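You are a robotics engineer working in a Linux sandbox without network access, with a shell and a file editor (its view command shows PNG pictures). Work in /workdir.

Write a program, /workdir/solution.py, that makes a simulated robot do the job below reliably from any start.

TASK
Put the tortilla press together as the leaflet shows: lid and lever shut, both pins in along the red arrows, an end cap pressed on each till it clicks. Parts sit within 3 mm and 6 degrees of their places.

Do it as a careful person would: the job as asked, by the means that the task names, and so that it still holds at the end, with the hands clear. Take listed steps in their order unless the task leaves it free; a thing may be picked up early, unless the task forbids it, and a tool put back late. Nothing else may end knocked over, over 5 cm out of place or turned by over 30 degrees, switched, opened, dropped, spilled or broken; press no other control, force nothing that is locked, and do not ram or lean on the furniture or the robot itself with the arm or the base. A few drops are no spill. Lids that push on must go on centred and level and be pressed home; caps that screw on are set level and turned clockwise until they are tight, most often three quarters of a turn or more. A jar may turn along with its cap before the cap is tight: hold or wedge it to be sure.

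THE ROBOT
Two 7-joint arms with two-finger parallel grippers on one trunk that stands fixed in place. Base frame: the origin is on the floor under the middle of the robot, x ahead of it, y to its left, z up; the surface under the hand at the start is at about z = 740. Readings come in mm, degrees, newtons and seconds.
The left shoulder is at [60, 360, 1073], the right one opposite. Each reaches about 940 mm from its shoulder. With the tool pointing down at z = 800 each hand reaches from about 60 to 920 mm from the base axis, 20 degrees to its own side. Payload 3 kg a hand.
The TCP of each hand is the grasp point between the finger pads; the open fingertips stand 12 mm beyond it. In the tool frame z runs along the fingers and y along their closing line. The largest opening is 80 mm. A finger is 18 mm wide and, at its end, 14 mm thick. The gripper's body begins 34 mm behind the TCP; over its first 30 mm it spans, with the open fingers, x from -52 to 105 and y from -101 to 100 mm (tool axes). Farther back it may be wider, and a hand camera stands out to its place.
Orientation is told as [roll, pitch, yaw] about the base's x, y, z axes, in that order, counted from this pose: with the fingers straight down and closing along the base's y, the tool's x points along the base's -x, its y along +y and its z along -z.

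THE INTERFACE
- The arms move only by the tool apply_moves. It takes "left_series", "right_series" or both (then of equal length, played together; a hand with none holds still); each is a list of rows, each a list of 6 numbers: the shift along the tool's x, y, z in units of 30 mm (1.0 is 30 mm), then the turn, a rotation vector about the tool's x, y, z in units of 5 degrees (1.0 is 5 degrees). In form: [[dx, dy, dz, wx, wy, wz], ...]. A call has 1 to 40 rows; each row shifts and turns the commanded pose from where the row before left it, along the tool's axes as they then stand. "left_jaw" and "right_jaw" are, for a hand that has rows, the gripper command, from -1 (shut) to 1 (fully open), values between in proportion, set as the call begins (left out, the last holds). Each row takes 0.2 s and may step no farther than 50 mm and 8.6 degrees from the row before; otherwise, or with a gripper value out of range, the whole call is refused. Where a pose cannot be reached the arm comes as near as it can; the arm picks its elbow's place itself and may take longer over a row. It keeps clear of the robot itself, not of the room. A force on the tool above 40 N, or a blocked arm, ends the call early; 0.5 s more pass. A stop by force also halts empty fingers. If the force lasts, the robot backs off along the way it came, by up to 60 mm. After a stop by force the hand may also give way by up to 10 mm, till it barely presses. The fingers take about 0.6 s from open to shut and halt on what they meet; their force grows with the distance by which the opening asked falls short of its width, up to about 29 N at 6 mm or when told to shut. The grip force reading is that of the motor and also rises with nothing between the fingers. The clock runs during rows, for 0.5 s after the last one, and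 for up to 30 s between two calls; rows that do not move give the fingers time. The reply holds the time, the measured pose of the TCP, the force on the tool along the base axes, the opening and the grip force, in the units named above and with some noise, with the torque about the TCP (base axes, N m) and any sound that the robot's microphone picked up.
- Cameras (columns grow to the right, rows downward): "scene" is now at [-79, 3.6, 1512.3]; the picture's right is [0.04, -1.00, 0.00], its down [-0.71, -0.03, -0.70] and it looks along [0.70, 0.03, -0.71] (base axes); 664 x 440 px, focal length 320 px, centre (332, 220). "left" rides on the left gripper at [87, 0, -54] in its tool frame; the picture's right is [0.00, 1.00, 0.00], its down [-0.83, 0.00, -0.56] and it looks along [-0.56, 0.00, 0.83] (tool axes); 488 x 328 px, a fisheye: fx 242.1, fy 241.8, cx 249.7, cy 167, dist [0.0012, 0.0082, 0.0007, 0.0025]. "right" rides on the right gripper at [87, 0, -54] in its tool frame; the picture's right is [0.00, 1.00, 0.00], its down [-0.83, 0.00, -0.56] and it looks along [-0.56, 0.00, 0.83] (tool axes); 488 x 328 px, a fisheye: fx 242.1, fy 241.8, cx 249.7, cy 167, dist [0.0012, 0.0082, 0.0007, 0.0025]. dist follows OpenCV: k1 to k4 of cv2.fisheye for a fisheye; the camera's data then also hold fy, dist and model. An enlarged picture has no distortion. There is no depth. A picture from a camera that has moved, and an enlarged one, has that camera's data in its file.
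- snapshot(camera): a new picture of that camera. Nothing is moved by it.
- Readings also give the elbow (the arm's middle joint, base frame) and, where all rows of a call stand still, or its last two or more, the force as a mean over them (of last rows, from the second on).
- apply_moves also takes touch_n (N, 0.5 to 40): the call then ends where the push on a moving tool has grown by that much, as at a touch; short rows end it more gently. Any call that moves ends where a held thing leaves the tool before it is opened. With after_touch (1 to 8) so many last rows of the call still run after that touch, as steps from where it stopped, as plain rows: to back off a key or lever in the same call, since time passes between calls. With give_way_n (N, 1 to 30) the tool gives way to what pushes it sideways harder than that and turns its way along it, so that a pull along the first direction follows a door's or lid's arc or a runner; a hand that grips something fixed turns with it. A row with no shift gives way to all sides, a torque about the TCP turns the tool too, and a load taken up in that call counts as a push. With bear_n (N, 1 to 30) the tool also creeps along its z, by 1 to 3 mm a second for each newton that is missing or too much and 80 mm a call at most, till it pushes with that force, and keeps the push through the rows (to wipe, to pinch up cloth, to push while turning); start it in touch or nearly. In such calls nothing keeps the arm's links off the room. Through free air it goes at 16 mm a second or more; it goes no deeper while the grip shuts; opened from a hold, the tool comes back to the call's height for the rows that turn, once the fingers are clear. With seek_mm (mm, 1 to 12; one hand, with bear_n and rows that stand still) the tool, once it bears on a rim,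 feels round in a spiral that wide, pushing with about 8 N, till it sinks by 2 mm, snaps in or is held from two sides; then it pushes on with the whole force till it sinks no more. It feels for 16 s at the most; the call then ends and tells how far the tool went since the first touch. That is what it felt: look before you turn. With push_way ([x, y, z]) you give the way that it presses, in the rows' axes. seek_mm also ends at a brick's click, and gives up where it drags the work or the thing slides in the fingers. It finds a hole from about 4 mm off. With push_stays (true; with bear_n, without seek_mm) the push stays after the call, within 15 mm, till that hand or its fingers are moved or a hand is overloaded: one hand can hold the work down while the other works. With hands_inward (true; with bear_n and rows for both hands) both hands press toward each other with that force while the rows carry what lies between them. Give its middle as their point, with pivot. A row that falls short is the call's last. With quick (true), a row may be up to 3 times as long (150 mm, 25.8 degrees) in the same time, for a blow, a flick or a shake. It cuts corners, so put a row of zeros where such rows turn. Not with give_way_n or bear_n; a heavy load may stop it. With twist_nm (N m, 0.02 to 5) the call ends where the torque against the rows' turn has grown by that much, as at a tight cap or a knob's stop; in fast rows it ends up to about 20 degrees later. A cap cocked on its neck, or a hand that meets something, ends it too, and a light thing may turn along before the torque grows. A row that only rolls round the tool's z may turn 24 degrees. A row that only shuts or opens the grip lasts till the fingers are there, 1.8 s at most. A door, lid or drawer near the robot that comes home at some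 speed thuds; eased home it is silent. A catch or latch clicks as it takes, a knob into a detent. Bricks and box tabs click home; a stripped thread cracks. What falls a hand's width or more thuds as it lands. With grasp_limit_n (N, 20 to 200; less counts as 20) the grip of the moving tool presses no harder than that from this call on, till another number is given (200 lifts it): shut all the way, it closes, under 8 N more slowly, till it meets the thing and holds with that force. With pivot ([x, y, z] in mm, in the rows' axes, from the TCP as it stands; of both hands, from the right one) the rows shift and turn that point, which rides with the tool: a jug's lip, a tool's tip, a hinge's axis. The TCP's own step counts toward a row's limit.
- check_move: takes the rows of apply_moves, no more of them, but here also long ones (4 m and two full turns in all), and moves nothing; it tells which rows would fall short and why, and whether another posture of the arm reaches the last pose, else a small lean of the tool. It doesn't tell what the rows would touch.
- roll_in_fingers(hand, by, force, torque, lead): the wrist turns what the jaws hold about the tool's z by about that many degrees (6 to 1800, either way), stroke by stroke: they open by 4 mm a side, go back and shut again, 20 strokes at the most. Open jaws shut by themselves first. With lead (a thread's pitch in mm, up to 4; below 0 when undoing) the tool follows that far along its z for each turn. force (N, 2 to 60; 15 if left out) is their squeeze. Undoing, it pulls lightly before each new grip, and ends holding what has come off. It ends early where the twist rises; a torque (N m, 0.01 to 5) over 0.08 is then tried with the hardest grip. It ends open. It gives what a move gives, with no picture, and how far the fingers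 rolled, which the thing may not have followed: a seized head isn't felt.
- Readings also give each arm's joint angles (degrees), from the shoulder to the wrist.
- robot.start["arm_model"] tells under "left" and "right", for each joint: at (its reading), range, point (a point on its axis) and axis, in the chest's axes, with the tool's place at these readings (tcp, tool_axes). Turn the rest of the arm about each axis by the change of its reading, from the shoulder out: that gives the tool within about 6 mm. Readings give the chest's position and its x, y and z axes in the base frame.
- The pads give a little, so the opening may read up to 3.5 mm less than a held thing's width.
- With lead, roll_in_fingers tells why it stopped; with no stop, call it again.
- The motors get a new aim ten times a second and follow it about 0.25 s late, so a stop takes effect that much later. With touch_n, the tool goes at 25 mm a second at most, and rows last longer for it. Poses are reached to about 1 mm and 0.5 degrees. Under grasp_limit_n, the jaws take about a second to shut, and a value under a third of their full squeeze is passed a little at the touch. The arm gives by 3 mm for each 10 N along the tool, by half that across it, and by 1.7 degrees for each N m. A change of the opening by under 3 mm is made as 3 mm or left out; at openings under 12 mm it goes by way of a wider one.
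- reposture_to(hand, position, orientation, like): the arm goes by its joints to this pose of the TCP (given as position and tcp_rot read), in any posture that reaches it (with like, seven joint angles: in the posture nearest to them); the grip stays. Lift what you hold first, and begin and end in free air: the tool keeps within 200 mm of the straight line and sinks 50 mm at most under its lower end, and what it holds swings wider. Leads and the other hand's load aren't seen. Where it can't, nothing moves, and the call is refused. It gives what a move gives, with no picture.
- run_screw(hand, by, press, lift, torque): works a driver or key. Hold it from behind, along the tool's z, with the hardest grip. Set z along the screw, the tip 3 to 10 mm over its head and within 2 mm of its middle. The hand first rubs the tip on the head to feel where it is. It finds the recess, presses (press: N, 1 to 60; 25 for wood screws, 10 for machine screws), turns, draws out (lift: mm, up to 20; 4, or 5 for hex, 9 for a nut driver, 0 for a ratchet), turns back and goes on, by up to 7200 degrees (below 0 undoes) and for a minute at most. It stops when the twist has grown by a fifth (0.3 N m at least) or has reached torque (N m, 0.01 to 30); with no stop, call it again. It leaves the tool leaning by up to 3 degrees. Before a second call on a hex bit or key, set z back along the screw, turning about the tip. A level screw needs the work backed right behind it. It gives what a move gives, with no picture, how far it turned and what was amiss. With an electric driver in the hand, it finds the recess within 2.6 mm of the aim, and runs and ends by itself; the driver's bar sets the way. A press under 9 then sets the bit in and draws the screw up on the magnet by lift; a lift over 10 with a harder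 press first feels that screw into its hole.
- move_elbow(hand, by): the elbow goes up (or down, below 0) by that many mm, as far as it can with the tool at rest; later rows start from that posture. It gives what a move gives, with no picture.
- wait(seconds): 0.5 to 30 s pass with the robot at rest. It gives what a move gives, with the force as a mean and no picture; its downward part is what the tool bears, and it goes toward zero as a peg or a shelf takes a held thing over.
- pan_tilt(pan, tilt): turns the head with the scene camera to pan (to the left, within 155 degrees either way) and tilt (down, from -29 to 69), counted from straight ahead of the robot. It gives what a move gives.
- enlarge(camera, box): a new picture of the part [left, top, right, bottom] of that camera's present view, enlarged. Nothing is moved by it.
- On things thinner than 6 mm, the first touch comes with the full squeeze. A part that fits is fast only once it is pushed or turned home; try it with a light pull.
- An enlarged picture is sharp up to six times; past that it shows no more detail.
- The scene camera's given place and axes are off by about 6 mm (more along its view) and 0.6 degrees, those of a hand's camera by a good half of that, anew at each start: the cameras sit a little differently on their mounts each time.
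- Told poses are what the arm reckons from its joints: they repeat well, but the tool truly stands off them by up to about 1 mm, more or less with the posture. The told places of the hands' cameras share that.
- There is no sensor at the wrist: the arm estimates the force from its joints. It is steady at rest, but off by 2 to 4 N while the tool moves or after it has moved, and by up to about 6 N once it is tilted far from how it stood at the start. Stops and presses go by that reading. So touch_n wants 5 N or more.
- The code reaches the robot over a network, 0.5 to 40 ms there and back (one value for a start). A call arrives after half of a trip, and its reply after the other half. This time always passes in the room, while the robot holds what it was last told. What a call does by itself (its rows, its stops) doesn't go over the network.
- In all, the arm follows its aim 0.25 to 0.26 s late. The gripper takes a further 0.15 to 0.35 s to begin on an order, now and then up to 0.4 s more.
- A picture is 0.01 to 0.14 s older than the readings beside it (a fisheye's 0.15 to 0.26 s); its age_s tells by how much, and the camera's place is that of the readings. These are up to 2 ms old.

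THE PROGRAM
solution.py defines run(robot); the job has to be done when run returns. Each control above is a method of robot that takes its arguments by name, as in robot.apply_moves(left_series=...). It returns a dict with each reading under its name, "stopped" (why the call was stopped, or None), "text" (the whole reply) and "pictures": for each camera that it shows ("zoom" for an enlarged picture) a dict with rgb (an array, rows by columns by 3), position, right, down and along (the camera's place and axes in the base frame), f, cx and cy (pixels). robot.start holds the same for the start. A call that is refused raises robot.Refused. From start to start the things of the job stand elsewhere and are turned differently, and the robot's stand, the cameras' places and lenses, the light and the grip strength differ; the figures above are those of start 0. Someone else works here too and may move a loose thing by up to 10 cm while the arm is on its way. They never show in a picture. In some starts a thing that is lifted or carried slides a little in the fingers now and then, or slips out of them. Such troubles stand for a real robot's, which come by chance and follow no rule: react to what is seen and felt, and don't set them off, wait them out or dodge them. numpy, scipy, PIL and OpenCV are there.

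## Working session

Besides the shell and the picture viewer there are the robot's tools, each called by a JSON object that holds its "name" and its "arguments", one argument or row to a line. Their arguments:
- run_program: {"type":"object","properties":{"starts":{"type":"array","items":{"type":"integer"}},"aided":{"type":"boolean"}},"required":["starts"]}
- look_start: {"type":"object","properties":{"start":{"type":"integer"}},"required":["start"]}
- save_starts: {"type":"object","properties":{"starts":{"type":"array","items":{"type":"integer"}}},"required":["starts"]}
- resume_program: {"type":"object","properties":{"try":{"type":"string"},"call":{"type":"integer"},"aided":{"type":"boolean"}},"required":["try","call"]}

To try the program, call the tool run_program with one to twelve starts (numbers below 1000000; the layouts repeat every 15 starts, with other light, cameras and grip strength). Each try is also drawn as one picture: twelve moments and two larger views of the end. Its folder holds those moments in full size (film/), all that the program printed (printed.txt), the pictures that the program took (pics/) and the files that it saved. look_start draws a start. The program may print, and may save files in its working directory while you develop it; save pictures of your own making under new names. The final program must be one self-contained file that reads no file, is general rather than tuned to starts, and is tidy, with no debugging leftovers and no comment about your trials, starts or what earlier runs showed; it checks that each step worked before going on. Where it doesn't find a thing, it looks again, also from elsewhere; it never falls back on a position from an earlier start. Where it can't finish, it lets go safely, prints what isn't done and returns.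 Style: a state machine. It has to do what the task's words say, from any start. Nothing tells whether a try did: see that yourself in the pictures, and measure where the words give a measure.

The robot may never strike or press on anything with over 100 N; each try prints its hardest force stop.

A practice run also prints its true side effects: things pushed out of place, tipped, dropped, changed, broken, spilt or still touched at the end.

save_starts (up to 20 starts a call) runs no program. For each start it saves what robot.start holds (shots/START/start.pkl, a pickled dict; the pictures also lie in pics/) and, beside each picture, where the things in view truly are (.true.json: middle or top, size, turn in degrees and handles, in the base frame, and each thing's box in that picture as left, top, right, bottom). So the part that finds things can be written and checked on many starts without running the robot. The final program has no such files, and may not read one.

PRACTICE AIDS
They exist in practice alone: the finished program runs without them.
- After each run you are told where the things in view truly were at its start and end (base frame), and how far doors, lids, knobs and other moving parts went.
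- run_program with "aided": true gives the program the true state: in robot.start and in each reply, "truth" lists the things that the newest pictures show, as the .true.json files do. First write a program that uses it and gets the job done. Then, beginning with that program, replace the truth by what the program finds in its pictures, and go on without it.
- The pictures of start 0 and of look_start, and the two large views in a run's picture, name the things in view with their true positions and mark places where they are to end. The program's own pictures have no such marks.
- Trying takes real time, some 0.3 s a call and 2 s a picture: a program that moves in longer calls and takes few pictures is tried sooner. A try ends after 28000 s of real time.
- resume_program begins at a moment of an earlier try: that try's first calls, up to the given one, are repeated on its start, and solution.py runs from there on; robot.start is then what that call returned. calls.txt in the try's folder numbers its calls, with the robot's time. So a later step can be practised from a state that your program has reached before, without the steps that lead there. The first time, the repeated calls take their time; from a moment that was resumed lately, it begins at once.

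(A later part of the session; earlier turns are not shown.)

```bash
cd /workdir && ls -la . src exp tools runs | head -120
```

```text
.:
total 52
drwxr-xr-x 10 agent agent 4096 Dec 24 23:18 .
drwxr-xr-x 22 root  root  4096 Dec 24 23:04 ..
drwxr-xr-x  2 agent agent 4096 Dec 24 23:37 exp
drwxr-xr-x  2 agent agent 4096 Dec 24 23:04 pics
drwxr-xr-x 17 agent agent 4096 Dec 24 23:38 runs
drwxr-xr-x 17 agent agent 4096 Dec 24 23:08 shots
-rw-r--r--  1 agent agent 5827 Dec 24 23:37 solution.py
drwxr-xr-x  2 agent agent 4096 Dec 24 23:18 src
drwxr-xr-x  3 agent agent 4096 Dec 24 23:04 start0
drwxr-xr-x  2 agent agent 4096 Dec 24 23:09 tools
drwxr-xr-x  2 agent agent 4096 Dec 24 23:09 v

exp:
total 64
drwxr-xr-x  2 agent agent 4096 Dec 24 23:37 .
drwxr-xr-x 10 agent agent 4096 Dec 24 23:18 ..
-rw-r--r--  1 agent agent 1263 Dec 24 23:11 e1.py
-rw-r--r--  1 agent agent 1487 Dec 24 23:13 e2.py
-rw-r--r--  1 agent agent 1742 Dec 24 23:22 e3.py
-rw-r--r--  1 agent agent 2114 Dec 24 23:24 e4.py
-rw-r--r--  1 agent agent 1164 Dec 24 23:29 e5.py
-rw-r--r--  1 agent agent 1585 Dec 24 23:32 e6.py
-rw-r--r--  1 agent agent 1291 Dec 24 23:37 e7.py
-rw-r--r--  1 agent agent 2235 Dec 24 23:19 fit1.py
-rw-r--r--  1 agent agent 2047 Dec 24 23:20 fit2.py
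-rw-r--r--  1 agent agent 4536 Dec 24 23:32 lib0.py
-rw-r--r--  1 agent agent 1885 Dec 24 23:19 par1.pkl
-rw-r--r--  1 agent agent 6056 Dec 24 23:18 shapes0.py

runs:
total 68
drwxr-xr-x 17 agent agent 4096 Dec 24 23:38 .
drwxr-xr-x 10 agent agent 4096 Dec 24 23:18 ..
drwxr-xr-x  4 agent agent 4096 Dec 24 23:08 002_start0
drwxr-xr-x  4 agent agent 4096 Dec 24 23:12 003_start0
drwxr-xr-x  4 agent agent 4096 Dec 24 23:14 004_start0
drwxr-xr-x  4 agent agent 4096 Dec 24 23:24 005_start0
drwxr-xr-x  4 agent agent 4096 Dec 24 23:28 006_start0
drwxr-xr-x  4 agent agent 4096 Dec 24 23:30 007_start0
drwxr-xr-x  4 agent agent 4096 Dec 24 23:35 008_start0
drwxr-xr-x  4 agent agent 4096 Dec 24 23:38 009_start0
drwxr-xr-x  4 agent agent 4096 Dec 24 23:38 009_start1
drwxr-xr-x  4 agent agent 4096 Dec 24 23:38 009_start2
drwxr-xr-x  4 agent agent 4096 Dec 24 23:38 009_start3
drwxr-xr-x  4 agent agent 4096 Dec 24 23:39 009_start4
drwxr-xr-x  4 agent agent 4096 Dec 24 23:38 009_start5
drwxr-xr-x  4 agent agent 4096 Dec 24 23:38 009_start6
drwxr-xr-x  4 agent agent 4096 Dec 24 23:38 009_start7

src:
total 16
drwxr-xr-x  2 agent agent 4096 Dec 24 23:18 .
drwxr-xr-x 10 agent agent 4096 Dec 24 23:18 ..
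-rw-r--r--  1 agent agent  106 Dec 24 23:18 00_head.py
-rw-r--r--  1 agent agent 2582 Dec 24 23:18 10_geom.py

tools:
total 12
drwxr-xr-x  2 agent agent 4096 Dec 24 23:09 .
drwxr-xr-x 10 agent agent 4096 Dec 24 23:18 ..
-rw-r--r--  1 agent agent  666 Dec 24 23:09 mont.py
```

```bash
cd /workdir && cat src/00_head.py src/10_geom.py && cat exp/shapes0.py
```

```text
import itertools
import math

import cv2
import numpy as np
from scipy.spatial.transform import Rotation

# ---------------------------------------------------------------- geometry

EX, EY, EZ = np.eye(3)
DOWN = np.diag([-1.0, 1.0, -1.0])       # tool axes with the fingers straight down


def unit(v):
    v = np.asarray(v, float)
    return v / np.maximum(np.linalg.norm(v, axis=-1, keepdims=True), 1e-12)


def norm(v):
    return float(np.linalg.norm(v))


def wrap(angle):
    return (angle + 180.0) % 360.0 - 180.0


def turn(vector):
    """Rotation matrix of a rotation vector in degrees."""
    return cv2.Rodrigues(np.radians(np.asarray(vector, float)))[0]


def turn_vector(R):
    return np.degrees(Rotation.from_matrix(R).as_rotvec())


def rx(angle):
    return turn(EX * angle)


def ry(angle):
    return turn(EY * angle)


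def rz(angle):
    return turn(EZ * angle)


def angle_between(a, b):
    return math.degrees(math.acos(np.clip(unit(a) @ unit(b), -1, 1)))


def heading(v):
    return math.degrees(math.atan2(v[1], v[0]))


class Pose:
    """A rigid transform; `a @ b` chains two, `a(points)` maps points."""

    def __init__(self, p=(0, 0, 0), R=None):
        self.p = np.array(p, float)
        self.R = np.eye(3) if R is None else np.array(R, float)

    def __matmul__(self, other):
        return Pose(self.R @ other.p + self.p, self.R @ other.R)

    def __call__(self, points):
        return np.asarray(points, float) @ self.R.T + self.p

    def __repr__(self):
        angles = Rotation.from_matrix(self.R).as_euler("xyz", degrees=True)
        return "(%.1f, %.1f, %.1f | %.1f, %.1f, %.1f)" % (*self.p, *angles)

    @property
    def inv(self):
        return Pose(-self.R.T @ self.p, self.R.T)

    @property
    def yaw(self):
        return heading(self.R[:, 1]) - 90.0

    def shifted(self, by):
        return Pose(self.p + by, self.R)

    def nudged(self, step):
        """Shifted by step[:3] (mm) and turned about its origin by step[3:] (degrees), in the outer axes."""
        return Pose(self.p + step[:3], turn(step[3:]) @ self.R)

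    def gap(self, other):
        """Distance (mm) and angle (degrees) to another pose."""
        return norm(other.p - self.p), norm(turn_vector(self.R.T @ other.R))

    def toward(self, other, part):
        return Pose(self.p + part * (other.p - self.p), self.R @ turn(part * turn_vector(self.R.T @ other.R)))


def frame_along(z, x_hint=EX):
    """Axes with the given z, and x as near to the hint as can be."""
    z = unit(z)
    if abs(z @ unit(x_hint)) > 0.99:
        x_hint = EY if abs(z[1]) < 0.7 else EZ
    y = unit(np.cross(z, x_hint))
    return np.column_stack([np.cross(y, z), y, z])
def along(a,b,n):
    t=(np.arange(n)+0.5)/n
    return a+t[:,None]*(b-a), np.tile(unit(b-a),(n,1))
class Box:
    def __init__(s,lo,hi,pose=None,n=None):
        s.lo=np.array(lo,float); s.hi=np.array(hi,float); s.pose=pose or Pose(); s.n=n or (8,8,8)
        A=np.vstack([np.eye(3),-np.eye(3)])@s.pose.R.T
        s.A=A; s.b=np.r_[s.hi,-s.lo]+A@s.pose.p
    def edges(s,eye):
        e=s.pose.inv(eye); out=[]
        for k in range(3):
            i,j=(k+1)%3,(k+2)%3
            for si in (0,1):
                for sj in (0,1):
                    a=s.lo.copy(); a[i]=(s.lo,s.hi)[si][i]; a[j]=(s.lo,s.hi)[sj][j]; b=a.copy(); b[k]=s.hi[k]
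                    f=[(e[i]-a[i])*(2*si-1)>0,(e[j]-a[j])*(2*sj-1)>0]
                    P,T=along(s.pose(a),s.pose(b),s.n[k])
                    out.append((P,T,np.full(len(P),[0,1,.3][int(f[0])+int(f[1])])))
        return out
def circle(c,ax,r,n):
    F=frame_along(ax); t=(np.arange(n)+.5)*2*np.pi/n
    N=np.c_[np.cos(t),np.sin(t),0*t]@F.T
    return c+r*N,np.cross(ax,N),N
class Rod:
    def __init__(s,a,b,r,r2=None,n=(32,8),ends=(1,1)):
        s.a=np.array(a,float); s.e=np.array(b,float); s.r=r; s.r2=r if r2 is None else r2; s.n=n; s.ends=ends
        s.ax=unit(s.e-s.a); s.L=norm(s.e-s.a); s.k=(s.r-s.r2)/s.L
        _,_,N=circle(s.a,s.ax,1,24); A=N+s.k*s.ax*np.cos(np.pi/24)
        s.A=np.vstack([A,s.ax,-s.ax]); s.b=np.r_[A@s.a+s.r*np.cos(np.pi/24),s.ax@s.e,-s.ax@s.a]
    def edges(s,eye):
        out=[]
        for c,r,sg,on in ((s.a,s.r,-1,s.ends[0]),(s.e,s.r2,1,s.ends[1])):
            P,T,N=circle(c,s.ax,r,s.n[0])
            f=(((eye-P)*(N+s.k*s.ax)).sum(1)>0).astype(int)+int((eye-c)@s.ax*sg>0)
            out.append((P,T,np.array([0,1,.3])[f]*on))
        d=eye-s.a; h=d@s.ax; rad=d-h*s.ax; u=unit(rad); v=np.cross(s.ax,u)
        c=(s.r-s.k*h)/max(norm(rad),1e-6); cc=np.clip(c,-1,1)
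        for sg in (-1,1):
            N=cc*u+sg*np.sqrt(1-cc*cc)*v
            P,T=along(s.a+s.r*N,s.e+s.r2*N,s.n[1]); out.append((P,T,np.full(len(P),float(abs(c)<1))))
        return out
class Ring:
    A=None
    def __init__(s,c,ax,r,n=16): s.c=np.array(c,float); s.ax=unit(ax); s.r=r; s.n=n
    def edges(s,eye):
        P,T,N=circle(s.c,s.ax,s.r,s.n); return [(P,T,np.full(s.n,float(unit(eye-s.c)@s.ax>.2)))]
class Line:
    A=None
    def __init__(s,a,b,n=8,w=1.): s.a=np.array(a,float); s.e=np.array(b,float); s.n=n; s.w=w
    def edges(s,eye):
        P,T=along(s.a,s.e,s.n); return [(P,T,np.full(s.n,s.w))]
def samples(model,eye):
    e=[x for s in model for x in s.edges(eye)]
    return [np.concatenate([x[i] for x in e]) for i in range(3)]
def hidden(model,P,eye,eps=0.25):
    h=np.zeros(len(P),bool); D=eye-P
    for s in model:
        if s.A is None: continue
        num=(s.b-eps)-P@s.A.T; den=D@s.A.T
        t=num/np.where(abs(den)<1e-9,1e-9,den)
        lo=np.where(den<0,t,0).max(1); hi=np.where(den>=0,t,1).min(1)
        h|=np.maximum(lo,0)<hi
    return h
class View:
    def __init__(s,z):
        s.z=z; s.rgb=z['rgb']; s.f=z['f']; s.c=np.array([z['cx'],z['cy']])
        R=np.c_[z['right'],z['down'],z['along']]; U,_,V=np.linalg.svd(R); s.pose=Pose(z['position'],U@V)
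        s.img=cv2.GaussianBlur(np.log(s.rgb.astype(np.float32)+25),(0,0),1.0)
    def proj(s,Pc): return s.c+s.f*Pc[:,:2]/Pc[:,2:]-0.5
    def peaks(s,uv,n,reach,K=3):
        o=np.arange(-reach-1,reach+2); t=np.c_[-n[:,1],n[:,0]]; pr=0
        for k in (-2,0,2):
            q=(uv[:,None]+o[None,:,None]*n[:,None]+k*t[:,None]).astype(np.float32)
            pr=pr+cv2.remap(s.img,q[...,0],q[...,1],cv2.INTER_LINEAR,borderMode=cv2.BORDER_REPLICATE)/3
        g=np.linalg.norm(pr[:,2:]-pr[:,:-2],axis=2)/2
        m=g[:,1:-1]; pk=(m>g[:,:-2])&(m>=g[:,2:]); sub=0.5*(g[:,:-2]-g[:,2:])/np.minimum(g[:,:-2]-2*m+g[:,2:],-1e-9)
        st=np.where(pk,m,0); i=np.argsort(-st,1)[:,:K]; r=np.arange(len(uv))[:,None]
        return o[2:-2][i]+np.clip(sub[r,i],-.5,.5), st[r,i]
def dimfit(par,free,scene,obs,reaches=(20,12,8,5,4,3),prior={}):
    """scene(par,view,name)->(model, camera-from-model pose)"""
    par=dict(par); p0=dict(par)
    def uvs(par):
        out=[]
        for v,name in obs:
            m,T=scene(par,v,name); eye=T.inv.p; P,Tn,w=samples(m,eye); out.append((v.proj(T(P)),m,T,P,Tn,w))
        return out
    for reach in reaches:
        cur=uvs(par); M=[]
        for (v,name),(uv,m,T,P,Tn,w) in zip(obs,cur):
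            t=v.proj(T(P+.2*Tn))-uv; n=unit(np.c_[t[:,1],-t[:,0]])
            ok=(w>0)&~hidden(m,P,T.inv.p)&(uv>4).all(1)&(uv<np.array(v.rgb.shape[1::-1])-5).all(1)
            d,st=v.peaks(uv[ok],n[ok],reach); M.append((ok,n[ok],d,st,w[ok]))
        J=[]
        for k in free:
            q=dict(par); q[k]+=0.01; J.append(np.concatenate([((a[0]-b[0])[m[0]]*m[1]).sum(1)/.01 for a,b,m in zip(uvs(q),cur,M)]))
        J=np.array(J).T; d,st,w=[np.concatenate([m[i] for m in M]) for i in (2,3,4)]
        x=np.zeros(len(free)); Lm=np.array([1/prior.get(k,10.)**2 for k in free])*4; off=np.array([par[k]-p0[k] for k in free])
        for sig in (reach/2,reach/2.5,reach/3,reach/3):
            r=d-(J@x)[:,None]; q=st**2/(st**2+.04**2)*np.exp(-.5*(r/sig)**2); q/=q.sum(1,keepdims=True)+.1
            W=w*q.sum(1); y=(q*d).sum(1)/np.maximum(q.sum(1),1e-9)
            x=np.linalg.solve(J.T@(W[:,None]*J)+np.diag(Lm),J.T@(W*y)-Lm*off)
        for k,dx in zip(free,x): par[k]+=dx
    print('rms',np.sqrt((W*(y-J@x)**2).sum()/W.sum()),'support',W.sum()/w.sum())
    return par
def draw(par,scene,obs,out,cols=3,sc=1.3):
    ims={}
    for v,name in obs:
        im=ims.setdefault(id(v),cv2.resize(v.rgb,None,fx=sc,fy=sc,interpolation=cv2.INTER_CUBIC))
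        m,T=scene(par,v,name); P,Tn,w=samples(m,T.inv.p); ok=(w>0)&~hidden(m,P,T.inv.p)
        for u,ww in zip((v.proj(T(P[ok]))+.5)*sc-.5,w[ok]):
            cv2.circle(im,(int(u[0]*16),int(u[1]*16)),14,(0,255,0) if ww>.5 else (0,160,255),-1,cv2.LINE_AA,4)
    ims=list(ims.values())
    while len(ims)%cols: ims.append(ims[0]*0)
    cv2.imwrite(out,np.vstack([np.hstack(ims[i:i+cols]) for i in range(0,len(ims),cols)])[...,::-1])
```

```bash
cd /workdir && cat exp/lib0.py exp/e7.py
```

```text
import numpy as np, time, pickle, os
from scipy.spatial.transform import Rotation as Rot
R0=np.diag([-1.,1,-1])
def rpy(r,p,y): return Rot.from_euler('xyz',[r,p,y],degrees=True).as_matrix()@R0
def rz(a): return Rot.from_euler('z',a,degrees=True).as_matrix()
def ry(a): return Rot.from_euler('y',a,degrees=True).as_matrix()
def rx(a): return Rot.from_euler('x',a,degrees=True).as_matrix()
def to_rpy(R): return Rot.from_matrix(R@R0.T).as_euler('xyz',degrees=True)
CAM=np.array([87,0,-54.]); CR=np.array([[0,1,0],[-.8274,0,-.5616],[-.5616,0,.8274]]).T
class B:
    def __init__(s,robot):
        s.r=robot; s.s=dict(robot.start); s.log=[]; s.cmd={h:s.pose(h) for h in ('left','right')}
    def up(s,r):
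        s.s.update(r); s.last=r; return r
    def pose(s,h): return np.array(s.s[h+'_position'],float), rpy(*s.s[h+'_tcp_rot'])
    def rows(s,h,p,R,step=40,ang=7,n=None,frm=None):
        p0,Ra=frm or s.cmd[h]
        w=Rot.from_matrix(Ra.T@R).as_rotvec()
        n=n or max(1,int(np.ceil(max(np.linalg.norm(p-p0)/step,np.degrees(np.linalg.norm(w))/ang))))
        out=[]
        for k in range(n):
            Rk=Ra@Rot.from_rotvec(w*k/n).as_matrix()
            out.append(list(map(float,np.r_[Rk.T@(p-p0)/n/30,np.degrees(w)/n/5])))
        return out
    def move(s,h,p,R=None,jaw=None,step=40,ang=7,**kw):
        p=np.array(p,float)
        if R is None: R=s.cmd[h][1]
        rows=s.rows(h,p,R,step,ang)
        while rows:
            a={h+'_series':rows[:40]}; rows=rows[40:]
            if jaw is not None: a[h+'_jaw']=jaw
            t=time.time()
            r=s.up(s.r.apply_moves(**a,**kw))
            if r['stopped']: break
        q,Q=s.pose(h); s.cmd[h]=(q,Q) if r['stopped'] or np.linalg.norm(q-p)>12 else (p,R)
        print(h,'->',p.round(1),to_rpy(R).round(1),'err',(q-p).round(1),round(np.degrees(Rot.from_matrix(Q.T@R).magnitude()),1),'F',r[h+'_contact_force'],'T',r[h+'_wrist_torque'],'open',r[h+'_opening'],r[h+'_finger_force'],'stop',r['stopped'],{k:v for k,v in r.items() if not k.startswith(('left_','right_','chest','head','text','truth','pictures','left joints','right joints','stop','clock'))} or '')
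        return r
    def jaw(s,h,mm,n=4,**kw):
        r=s.up(s.r.apply_moves(**{h+'_series':[[0]*6]*n,h+'_jaw':mm/40-1},**kw))
        print(h,'jaw',mm,r[h+'_opening'],r[h+'_finger_force'],r[h+'_contact_force'],r['stopped']); return r
    def campose(s,h):
        p,R=s.pose(h); return p+R@CAM, R@CR
    def zoom(s,h,P,rad,tag=''):
        P=np.array(P,float)
        if h=='scene':
            c=s.scene; d=P-c['position']; v=np.array([d@c['right'],d@c['down'],d@c['along']])
            u=np.array([c['cx'],c['cy']])+c['f']*v[:2]/v[2]; hw=c['f']*rad/v[2]; W,H=664,440
        else:
            c,C=s.campose(h); v=C.T@(P-c); th=np.arctan2(np.hypot(*v[:2]),v[2])
            u=np.array([249.7,167])+242*th*v[:2]/max(1e-9,np.hypot(*v[:2])); hw=242*np.arctan(rad/np.linalg.norm(v)); W,H=488,328
        box=[max(0,u[0]-hw),max(0,u[1]-hw),min(W,u[0]+hw),min(H,u[1]+hw)]
        t=time.time()
        r=s.r.enlarge(camera=h,box=[int(round(x)) for x in box])
        z=r['pictures']['zoom']; z=dict(z); z['tag']=tag; z['hand']=h; z['truth']=r.get('truth')
        if h!='scene': z['tool']=s.pose(h); z['opening']=s.s[h+'_opening']
        s.log.append(z)
        return z
    def save(s,name):
        pickle.dump(s.log,open(name,'wb'))
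    def truth(s,name):
        return [t for t in s.r.start['truth'] if t['name']==name]
    def look(s,h,P,dist,yaw,pitch=0,roll=0):
        R=rz(yaw)@ry(pitch)@rx(roll)@R0
        c=np.array(P,float)-dist*(R@CR[:,2])
        return s.move(h,c-R@CAM,R)

def tool(axis_yaw,theta,cam_top):
    return rz(axis_yaw)@ry(-theta)@(rz(180) if cam_top else np.eye(3))@R0
def tr(b,cam='scene',skip=('rest','lever','leaf')):
    r=b.r.snapshot(camera=cam)
    print('   ',[(t['name'][-4:],t['centre'],t['yaw'],t['tilt']) for t in r['truth'] if not any(k in t['name'] for k in skip)])
    return r['truth']
def hd(a): return np.array([np.cos(np.radians(a)),np.sin(np.radians(a)),0])
def both(b,dl,dr,n=2):
    a={}
    for h,d in (('left',dl),('right',dr)):
        p,R=b.cmd[h]; a[h+'_series']=b.rows(h,p+d,R,n=n)+[[0]*6]*2; b.cmd[h]=(p+d,R)
    r=b.up(b.r.apply_moves(**a))
    print('both',r['left_position'],r['left_contact_force'],r['right_position'],r['right_contact_force'],r['left_opening'],r['stopped'],{k:v for k,v in r.items() if not k.startswith(('left_','right_','chest','head','text','truth','pictures','left joints','right joints','stop','clock'))})
    return r
def run(robot):
    import builtins
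    b=B(robot); b.scene=robot.start['pictures']['scene']
    out=builtins.print; builtins.print=lambda *a,**k:None
    W=lambda: b.up(robot.wait(seconds=.6))
    b.move('left',[480,520,1050],R0); b.move('right',[480,-500,1050],R0); W()
    c=b.scene
    for y in (-290,80,450):
        d=np.array([740,y,760])-c['position']; v=np.array([d@c['right'],d@c['down'],d@c['along']])
        u=np.array([c['cx'],c['cy']])+c['f']*v[:2]/v[2]; hw=c['f']*320/v[2]; hh=hw*440/664
        r=robot.enlarge(camera='scene',box=[u[0]-hw,u[1]-hh,u[0]+hw,u[1]+hh])
        z=dict(r['pictures']['zoom']); z.update(tag='survey',hand='scene',truth=r['truth']); b.log.append(z)
    base=np.array(b.truth('press base')[0]['centre'])
    for h,s in (('left',1),('right',-1)):
        p,R=b.pose(h)
        b.zoom(h,p+R@[0,44,3],20,'pad'); b.zoom(h,p+R@[0,-44,3],20,'pad')
        b.jaw(h,30); W(); b.zoom(h,p+R@[0,0,3],34,'pad'); b.jaw(h,80)
        for dist,yaw,pitch in ((400,-10*s,0),(270,-30*s,-5),(300,-70*s,0)):
            b.look(h,base,dist,yaw,pitch); W(); b.zoom(h,base,130,'base')
        if h=='left': b.move(h,[480,520*s,1050],R0)
    builtins.print=out
    pickle.dump(dict(log=b.log,start={k:v for k,v in robot.start.items() if k!='pictures'}),open('e7.pkl','wb'))
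```

{"name": "run_program", "arguments": {
  "starts": [8,9,10,11,12,13,14],
  "aided": true
}}

```text
start 8: the program ran to its end; ended at 38 s after 37 calls; force stops 0; side effects: none; picture: runs/010_start8/film.png
truly, at the start (base frame, mm): press base middle [708.0, 105.0, 776.0], turned -88.0 degrees; press lid middle [817.0, 413.0, 753.0], turned 65.0 degrees; press lever middle [824.0, -191.0, 756.0], turned 172.0 degrees; hinge pin middle [675.0, -180.0, 770.0], turned 32.0 degrees; hinge pin middle [734.0, -142.0, 770.0], turned 32.0 degrees; end cap middle [612.0, 296.0, 769.0], turned -175.0 degrees; end cap middle [617.0, 237.0, 769.0], turned -175.0 degrees; cap rest middle [615.0, 267.0, 751.0], turned -85.0 degrees; pin rest middle [705.0, -163.0, 755.0], turned -58.0 degrees; lever rest middle [733.0, -305.0, 751.0], turned -102.0 degrees
truly, at the end (base frame, mm): press base middle [708.0, 105.0, 776.0], turned -88.0 degrees; press lid middle [817.0, 413.0, 753.0], turned 65.0 degrees; press lever middle [824.0, -191.0, 756.0], turned 172.0 degrees; hinge pin middle [675.0, -180.0, 770.0], turned 32.0 degrees; hinge pin middle [734.0, -142.0, 770.0], turned 32.0 degrees; end cap middle [612.0, 296.0, 769.0], turned -175.0 degrees; end cap middle [617.0, 237.0, 769.0], turned -175.0 degrees; pin rest middle [705.0, -163.0, 755.0], turned -58.0 degrees; cap rest middle [615.0, 267.0, 751.0], turned -85.0 degrees; leaflet middle [992.0, -45.0, 873.0], turned -82.0 degrees; lever rest middle [733.0, -305.0, 751.0], turned -102.0 degrees

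start 9: the program ran to its end; ended at 38 s after 37 calls; force stops 0; side effects: none; picture: runs/010_start9/film.png
truly, at the start (base frame, mm): press base middle [696.0, 95.0, 776.0], turned -59.0 degrees; press lid middle [772.0, 374.0, 753.0], turned 137.0 degrees; press lever middle [874.0, -268.0, 762.0], turned 13.0 degrees; hinge pin middle [668.0, -92.0, 770.0], turned -6.0 degrees; hinge pin middle [737.0, -99.0, 770.0], turned -6.0 degrees; end cap middle [591.0, 343.0, 769.0], turned 176.0 degrees; end cap middle [587.0, 283.0, 769.0], turned 176.0 degrees; cap rest middle [590.0, 313.0, 751.0], turned -94.0 degrees; pin rest middle [702.0, -98.0, 755.0], turned -96.0 degrees; lever rest middle [809.0, -276.0, 751.0], turned -57.0 degrees
truly, at the end (base frame, mm): press base middle [696.0, 95.0, 776.0], turned -59.0 degrees; press lid middle [772.0, 374.0, 753.0], turned 137.0 degrees; press lever middle [874.0, -268.0, 762.0], turned 13.0 degrees; hinge pin middle [668.0, -92.0, 770.0], turned -6.0 degrees; hinge pin middle [737.0, -99.0, 770.0], turned -6.0 degrees; end cap middle [591.0, 343.0, 769.0], turned 176.0 degrees; end cap middle [587.0, 283.0, 769.0], turned 176.0 degrees; pin rest middle [702.0, -98.0, 755.0], turned -96.0 degrees; cap rest middle [590.0, 313.0, 751.0], turned -94.0 degrees; leaflet middle [1026.0, 121.0, 873.0], turned -86.0 degrees; lever rest middle [809.0, -276.0, 751.0], turned -57.0 degrees

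start 10: the program ran to its end; ended at 38 s after 37 calls; force stops 0; side effects: none; picture: runs/010_start10/film.png
truly, at the start (base frame, mm): press base middle [727.0, 59.0, 776.0], turned 88.0 degrees; press lid middle [811.0, 302.0, 753.0], turned -87.0 degrees; press lever middle [712.0, -249.0, 762.0], turned -82.0 degrees; hinge pin middle [654.0, -121.0, 770.0], turned 9.0 degrees; hinge pin middle [723.0, -110.0, 770.0], turned 9.0 degrees; end cap middle [650.0, 334.0, 769.0], turned 161.0 degrees; end cap middle [631.0, 277.0, 769.0], turned 161.0 degrees; cap rest middle [642.0, 305.0, 751.0], turned -109.0 degrees; pin rest middle [689.0, -118.0, 755.0], turned -81.0 degrees; lever rest middle [718.0, -280.0, 751.0], turned -64.0 degrees
truly, at the end (base frame, mm): press base middle [727.0, 59.0, 776.0], turned 88.0 degrees; press lid middle [811.0, 302.0, 753.0], turned -87.0 degrees; press lever middle [712.0, -249.0, 762.0], turned -82.0 degrees; hinge pin middle [654.0, -121.0, 770.0], turned 9.0 degrees; hinge pin middle [723.0, -110.0, 770.0], turned 9.0 degrees; end cap middle [650.0, 334.0, 769.0], turned 161.0 degrees; end cap middle [631.0, 277.0, 769.0], turned 161.0 degrees; pin rest middle [689.0, -118.0, 755.0], turned -81.0 degrees; lever rest middle [718.0, -280.0, 751.0], turned -64.0 degrees; cap rest middle [642.0, 305.0, 751.0], turned -109.0 degrees

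start 11: the program ran to its end; ended at 40 s after 37 calls; force stops 0; side effects: none; picture: runs/010_start11/film.png
truly, at the start (base frame, mm): press base middle [724.0, 103.0, 776.0], turned -101.0 degrees; press lid middle [791.0, 362.0, 753.0], turned 93.0 degrees; press lever middle [789.0, -313.0, 765.0], turned -13.0 degrees; hinge pin middle [712.0, -98.0, 770.0], turned -8.0 degrees; hinge pin middle [782.0, -108.0, 770.0], turned -8.0 degrees; end cap middle [589.0, 351.0, 769.0], turned -178.0 degrees; end cap middle [591.0, 291.0, 769.0], turned -178.0 degrees; cap rest middle [591.0, 321.0, 751.0], turned -88.0 degrees; pin rest middle [746.0, -105.0, 755.0], turned -98.0 degrees; lever rest middle [783.0, -266.0, 751.0], turned -64.0 degrees
truly, at the end (base frame, mm): press base middle [724.0, 103.0, 776.0], turned -101.0 degrees; press lid middle [791.0, 362.0, 753.0], turned 93.0 degrees; press lever middle [789.0, -313.0, 765.0], turned -13.0 degrees; hinge pin middle [712.0, -98.0, 770.0], turned -8.0 degrees; hinge pin middle [782.0, -108.0, 770.0], turned -8.0 degrees; end cap middle [589.0, 351.0, 769.0], turned -178.0 degrees; end cap middle [591.0, 291.0, 769.0], turned -178.0 degrees; pin rest middle [746.0, -105.0, 755.0], turned -98.0 degrees; leaflet middle [1036.0, 2.0, 873.0], turned -85.0 degrees; lever rest middle [783.0, -266.0, 751.0], turned -64.0 degrees; cap rest middle [591.0, 321.0, 751.0], turned -88.0 degrees

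start 12: the program ran to its end; ended at 38 s after 37 calls; force stops 0; side effects: none; picture: runs/010_start12/film.png
truly, at the start (base frame, mm): press base middle [699.0, 27.0, 776.0], turned 136.0 degrees; press lid middle [826.0, 324.0, 753.0], turned 122.0 degrees; press lever middle [919.0, -179.0, 756.0], turned 20.0 degrees; hinge pin middle [711.0, -190.0, 770.0], turned 1.0 degrees; hinge pin middle [781.0, -188.0, 770.0], turned 1.0 degrees; end cap middle [631.0, 292.0, 769.0], turned 176.0 degrees; end cap middle [627.0, 232.0, 769.0], turned 176.0 degrees; cap rest middle [629.0, 262.0, 751.0], turned -94.0 degrees; pin rest middle [746.0, -192.0, 755.0], turned -89.0 degrees; lever rest middle [800.0, -311.0, 751.0], turned -92.0 degrees
truly, at the end (base frame, mm): press base middle [699.0, 27.0, 776.0], turned 136.0 degrees; press lid middle [826.0, 324.0, 753.0], turned 122.0 degrees; press lever middle [919.0, -179.0, 756.0], turned 20.0 degrees; hinge pin middle [711.0, -190.0, 770.0], turned 1.0 degrees; hinge pin middle [781.0, -188.0, 770.0], turned 1.0 degrees; end cap middle [631.0, 292.0, 769.0], turned 176.0 degrees; end cap middle [627.0, 232.0, 769.0], turned 176.0 degrees; pin rest middle [746.0, -192.0, 755.0], turned -89.0 degrees; lever rest middle [800.0, -311.0, 751.0], turned -92.0 degrees; cap rest middle [629.0, 262.0, 751.0], turned -94.0 degrees; blue salsa cup middle [369.0, 820.0, 763.0], turned 90.0 degrees

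start 13: the program ran to its end; ended at 41 s after 37 calls; force stops 0; side effects: none; picture: runs/010_start13/film.png
truly, at the start (base frame, mm): press base middle [756.0, 115.0, 776.0], turned 91.0 degrees; press lid middle [792.0, 332.0, 753.0], turned -120.0 degrees; press lever middle [746.0, -267.0, 762.0], turned 58.0 degrees; hinge pin middle [724.0, -33.0, 770.0], turned -25.0 degrees; hinge pin middle [787.0, -63.0, 770.0], turned -25.0 degrees; end cap middle [589.0, 347.0, 769.0], turned -161.0 degrees; end cap middle [609.0, 290.0, 769.0], turned -161.0 degrees; cap rest middle [600.0, 319.0, 751.0], turned -71.0 degrees; lever rest middle [715.0, -220.0, 751.0], turned -63.0 degrees; pin rest middle [754.0, -50.0, 755.0], turned -115.0 degrees
truly, at the end (base frame, mm): press base middle [756.0, 115.0, 776.0], turned 91.0 degrees; press lid middle [792.0, 332.0, 753.0], turned -120.0 degrees; press lever middle [746.0, -267.0, 762.0], turned 58.0 degrees; hinge pin middle [724.0, -33.0, 770.0], turned -25.0 degrees; hinge pin middle [787.0, -63.0, 770.0], turned -25.0 degrees; end cap middle [589.0, 347.0, 769.0], turned -161.0 degrees; end cap middle [609.0, 290.0, 769.0], turned -161.0 degrees; pin rest middle [754.0, -50.0, 755.0], turned -115.0 degrees; lever rest middle [715.0, -220.0, 751.0], turned -63.0 degrees; cap rest middle [600.0, 319.0, 751.0], turned -71.0 degrees; leaflet middle [1053.0, 219.0, 873.0], turned -86.0 degrees

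start 14: the program ran to its end; ended at 37 s after 37 calls; force stops 0; side effects: none; picture: runs/010_start14/film.png
truly, at the start (base frame, mm): press base middle [777.0, 219.0, 776.0], turned -67.0 degrees; press lid middle [786.0, 520.0, 753.0], turned 163.0 degrees; press lever middle [728.0, -235.0, 762.0], turned -152.0 degrees; hinge pin middle [720.0, 37.0, 770.0], turned -2.0 degrees; hinge pin middle [789.0, 34.0, 770.0], turned -2.0 degrees; end cap middle [583.0, 310.0, 769.0], turned 165.0 degrees; end cap middle [567.0, 252.0, 769.0], turned 165.0 degrees; cap rest middle [576.0, 281.0, 751.0], turned -105.0 degrees; lever rest middle [803.0, -173.0, 751.0], turned -70.0 degrees; pin rest middle [754.0, 33.0, 755.0], turned -92.0 degrees
truly, at the end (base frame, mm): press base middle [777.0, 219.0, 776.0], turned -67.0 degrees; press lid middle [786.0, 520.0, 753.0], turned 163.0 degrees; press lever middle [728.0, -235.0, 762.0], turned -152.0 degrees; hinge pin middle [720.0, 37.0, 770.0], turned -2.0 degrees; hinge pin middle [789.0, 34.0, 770.0], turned -2.0 degrees; end cap middle [583.0, 310.0, 769.0], turned 165.0 degrees; end cap middle [567.0, 252.0, 769.0], turned 165.0 degrees; cap rest middle [576.0, 281.0, 751.0], turned -105.0 degrees; pin rest middle [754.0, 33.0, 755.0], turned -92.0 degrees
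```

View /workdir/start0/pics/000_scene.png

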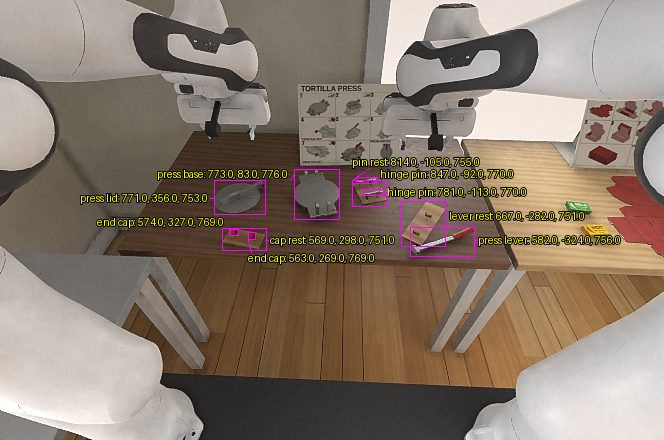

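```bash
cd /workdir && mkdir -p data && python3 -c "
import pickle,glob,cv2,numpy as np
for s in range(15):
    f=glob.glob('runs/0*_start%d/e7.pkl'%s)[-1]
    d=pickle.load(open(f,'rb')); pickle.dump(d,open('data/e7_%d.pkl'%s,'wb'))
rows=[]
for s in (0,3,9):
    d=pickle.load(open('data/e7_%d.pkl'%s,'rb'))
    z=[l for l in d['log'] if l['tag']=='survey'][::-1]
    print([ (l['rgb'].shape,round(l['f']),round(l['cx']),round(l['cy'])) for l in z])
    rows.append(np.hstack([l['rgb'] for l in z]))
cv2.imwrite('v/a.png',np.vstack(rows)[...,::-1])
"
```

```text
[((440, 664, 3), 1166, 757, 290), ((440, 664, 3), 1154, 374, 278), ((440, 664, 3), 1142, -10, 266)]
[((440, 664, 3), 1154, 796, 252), ((440, 664, 3), 1154, 413, 252), ((440, 664, 3), 1153, 29, 251)]
[((440, 664, 3), 1195, 643, 330), ((440, 664, 3), 1152, 264, 287), ((440, 664, 3), 1110, -115, 242)]
```

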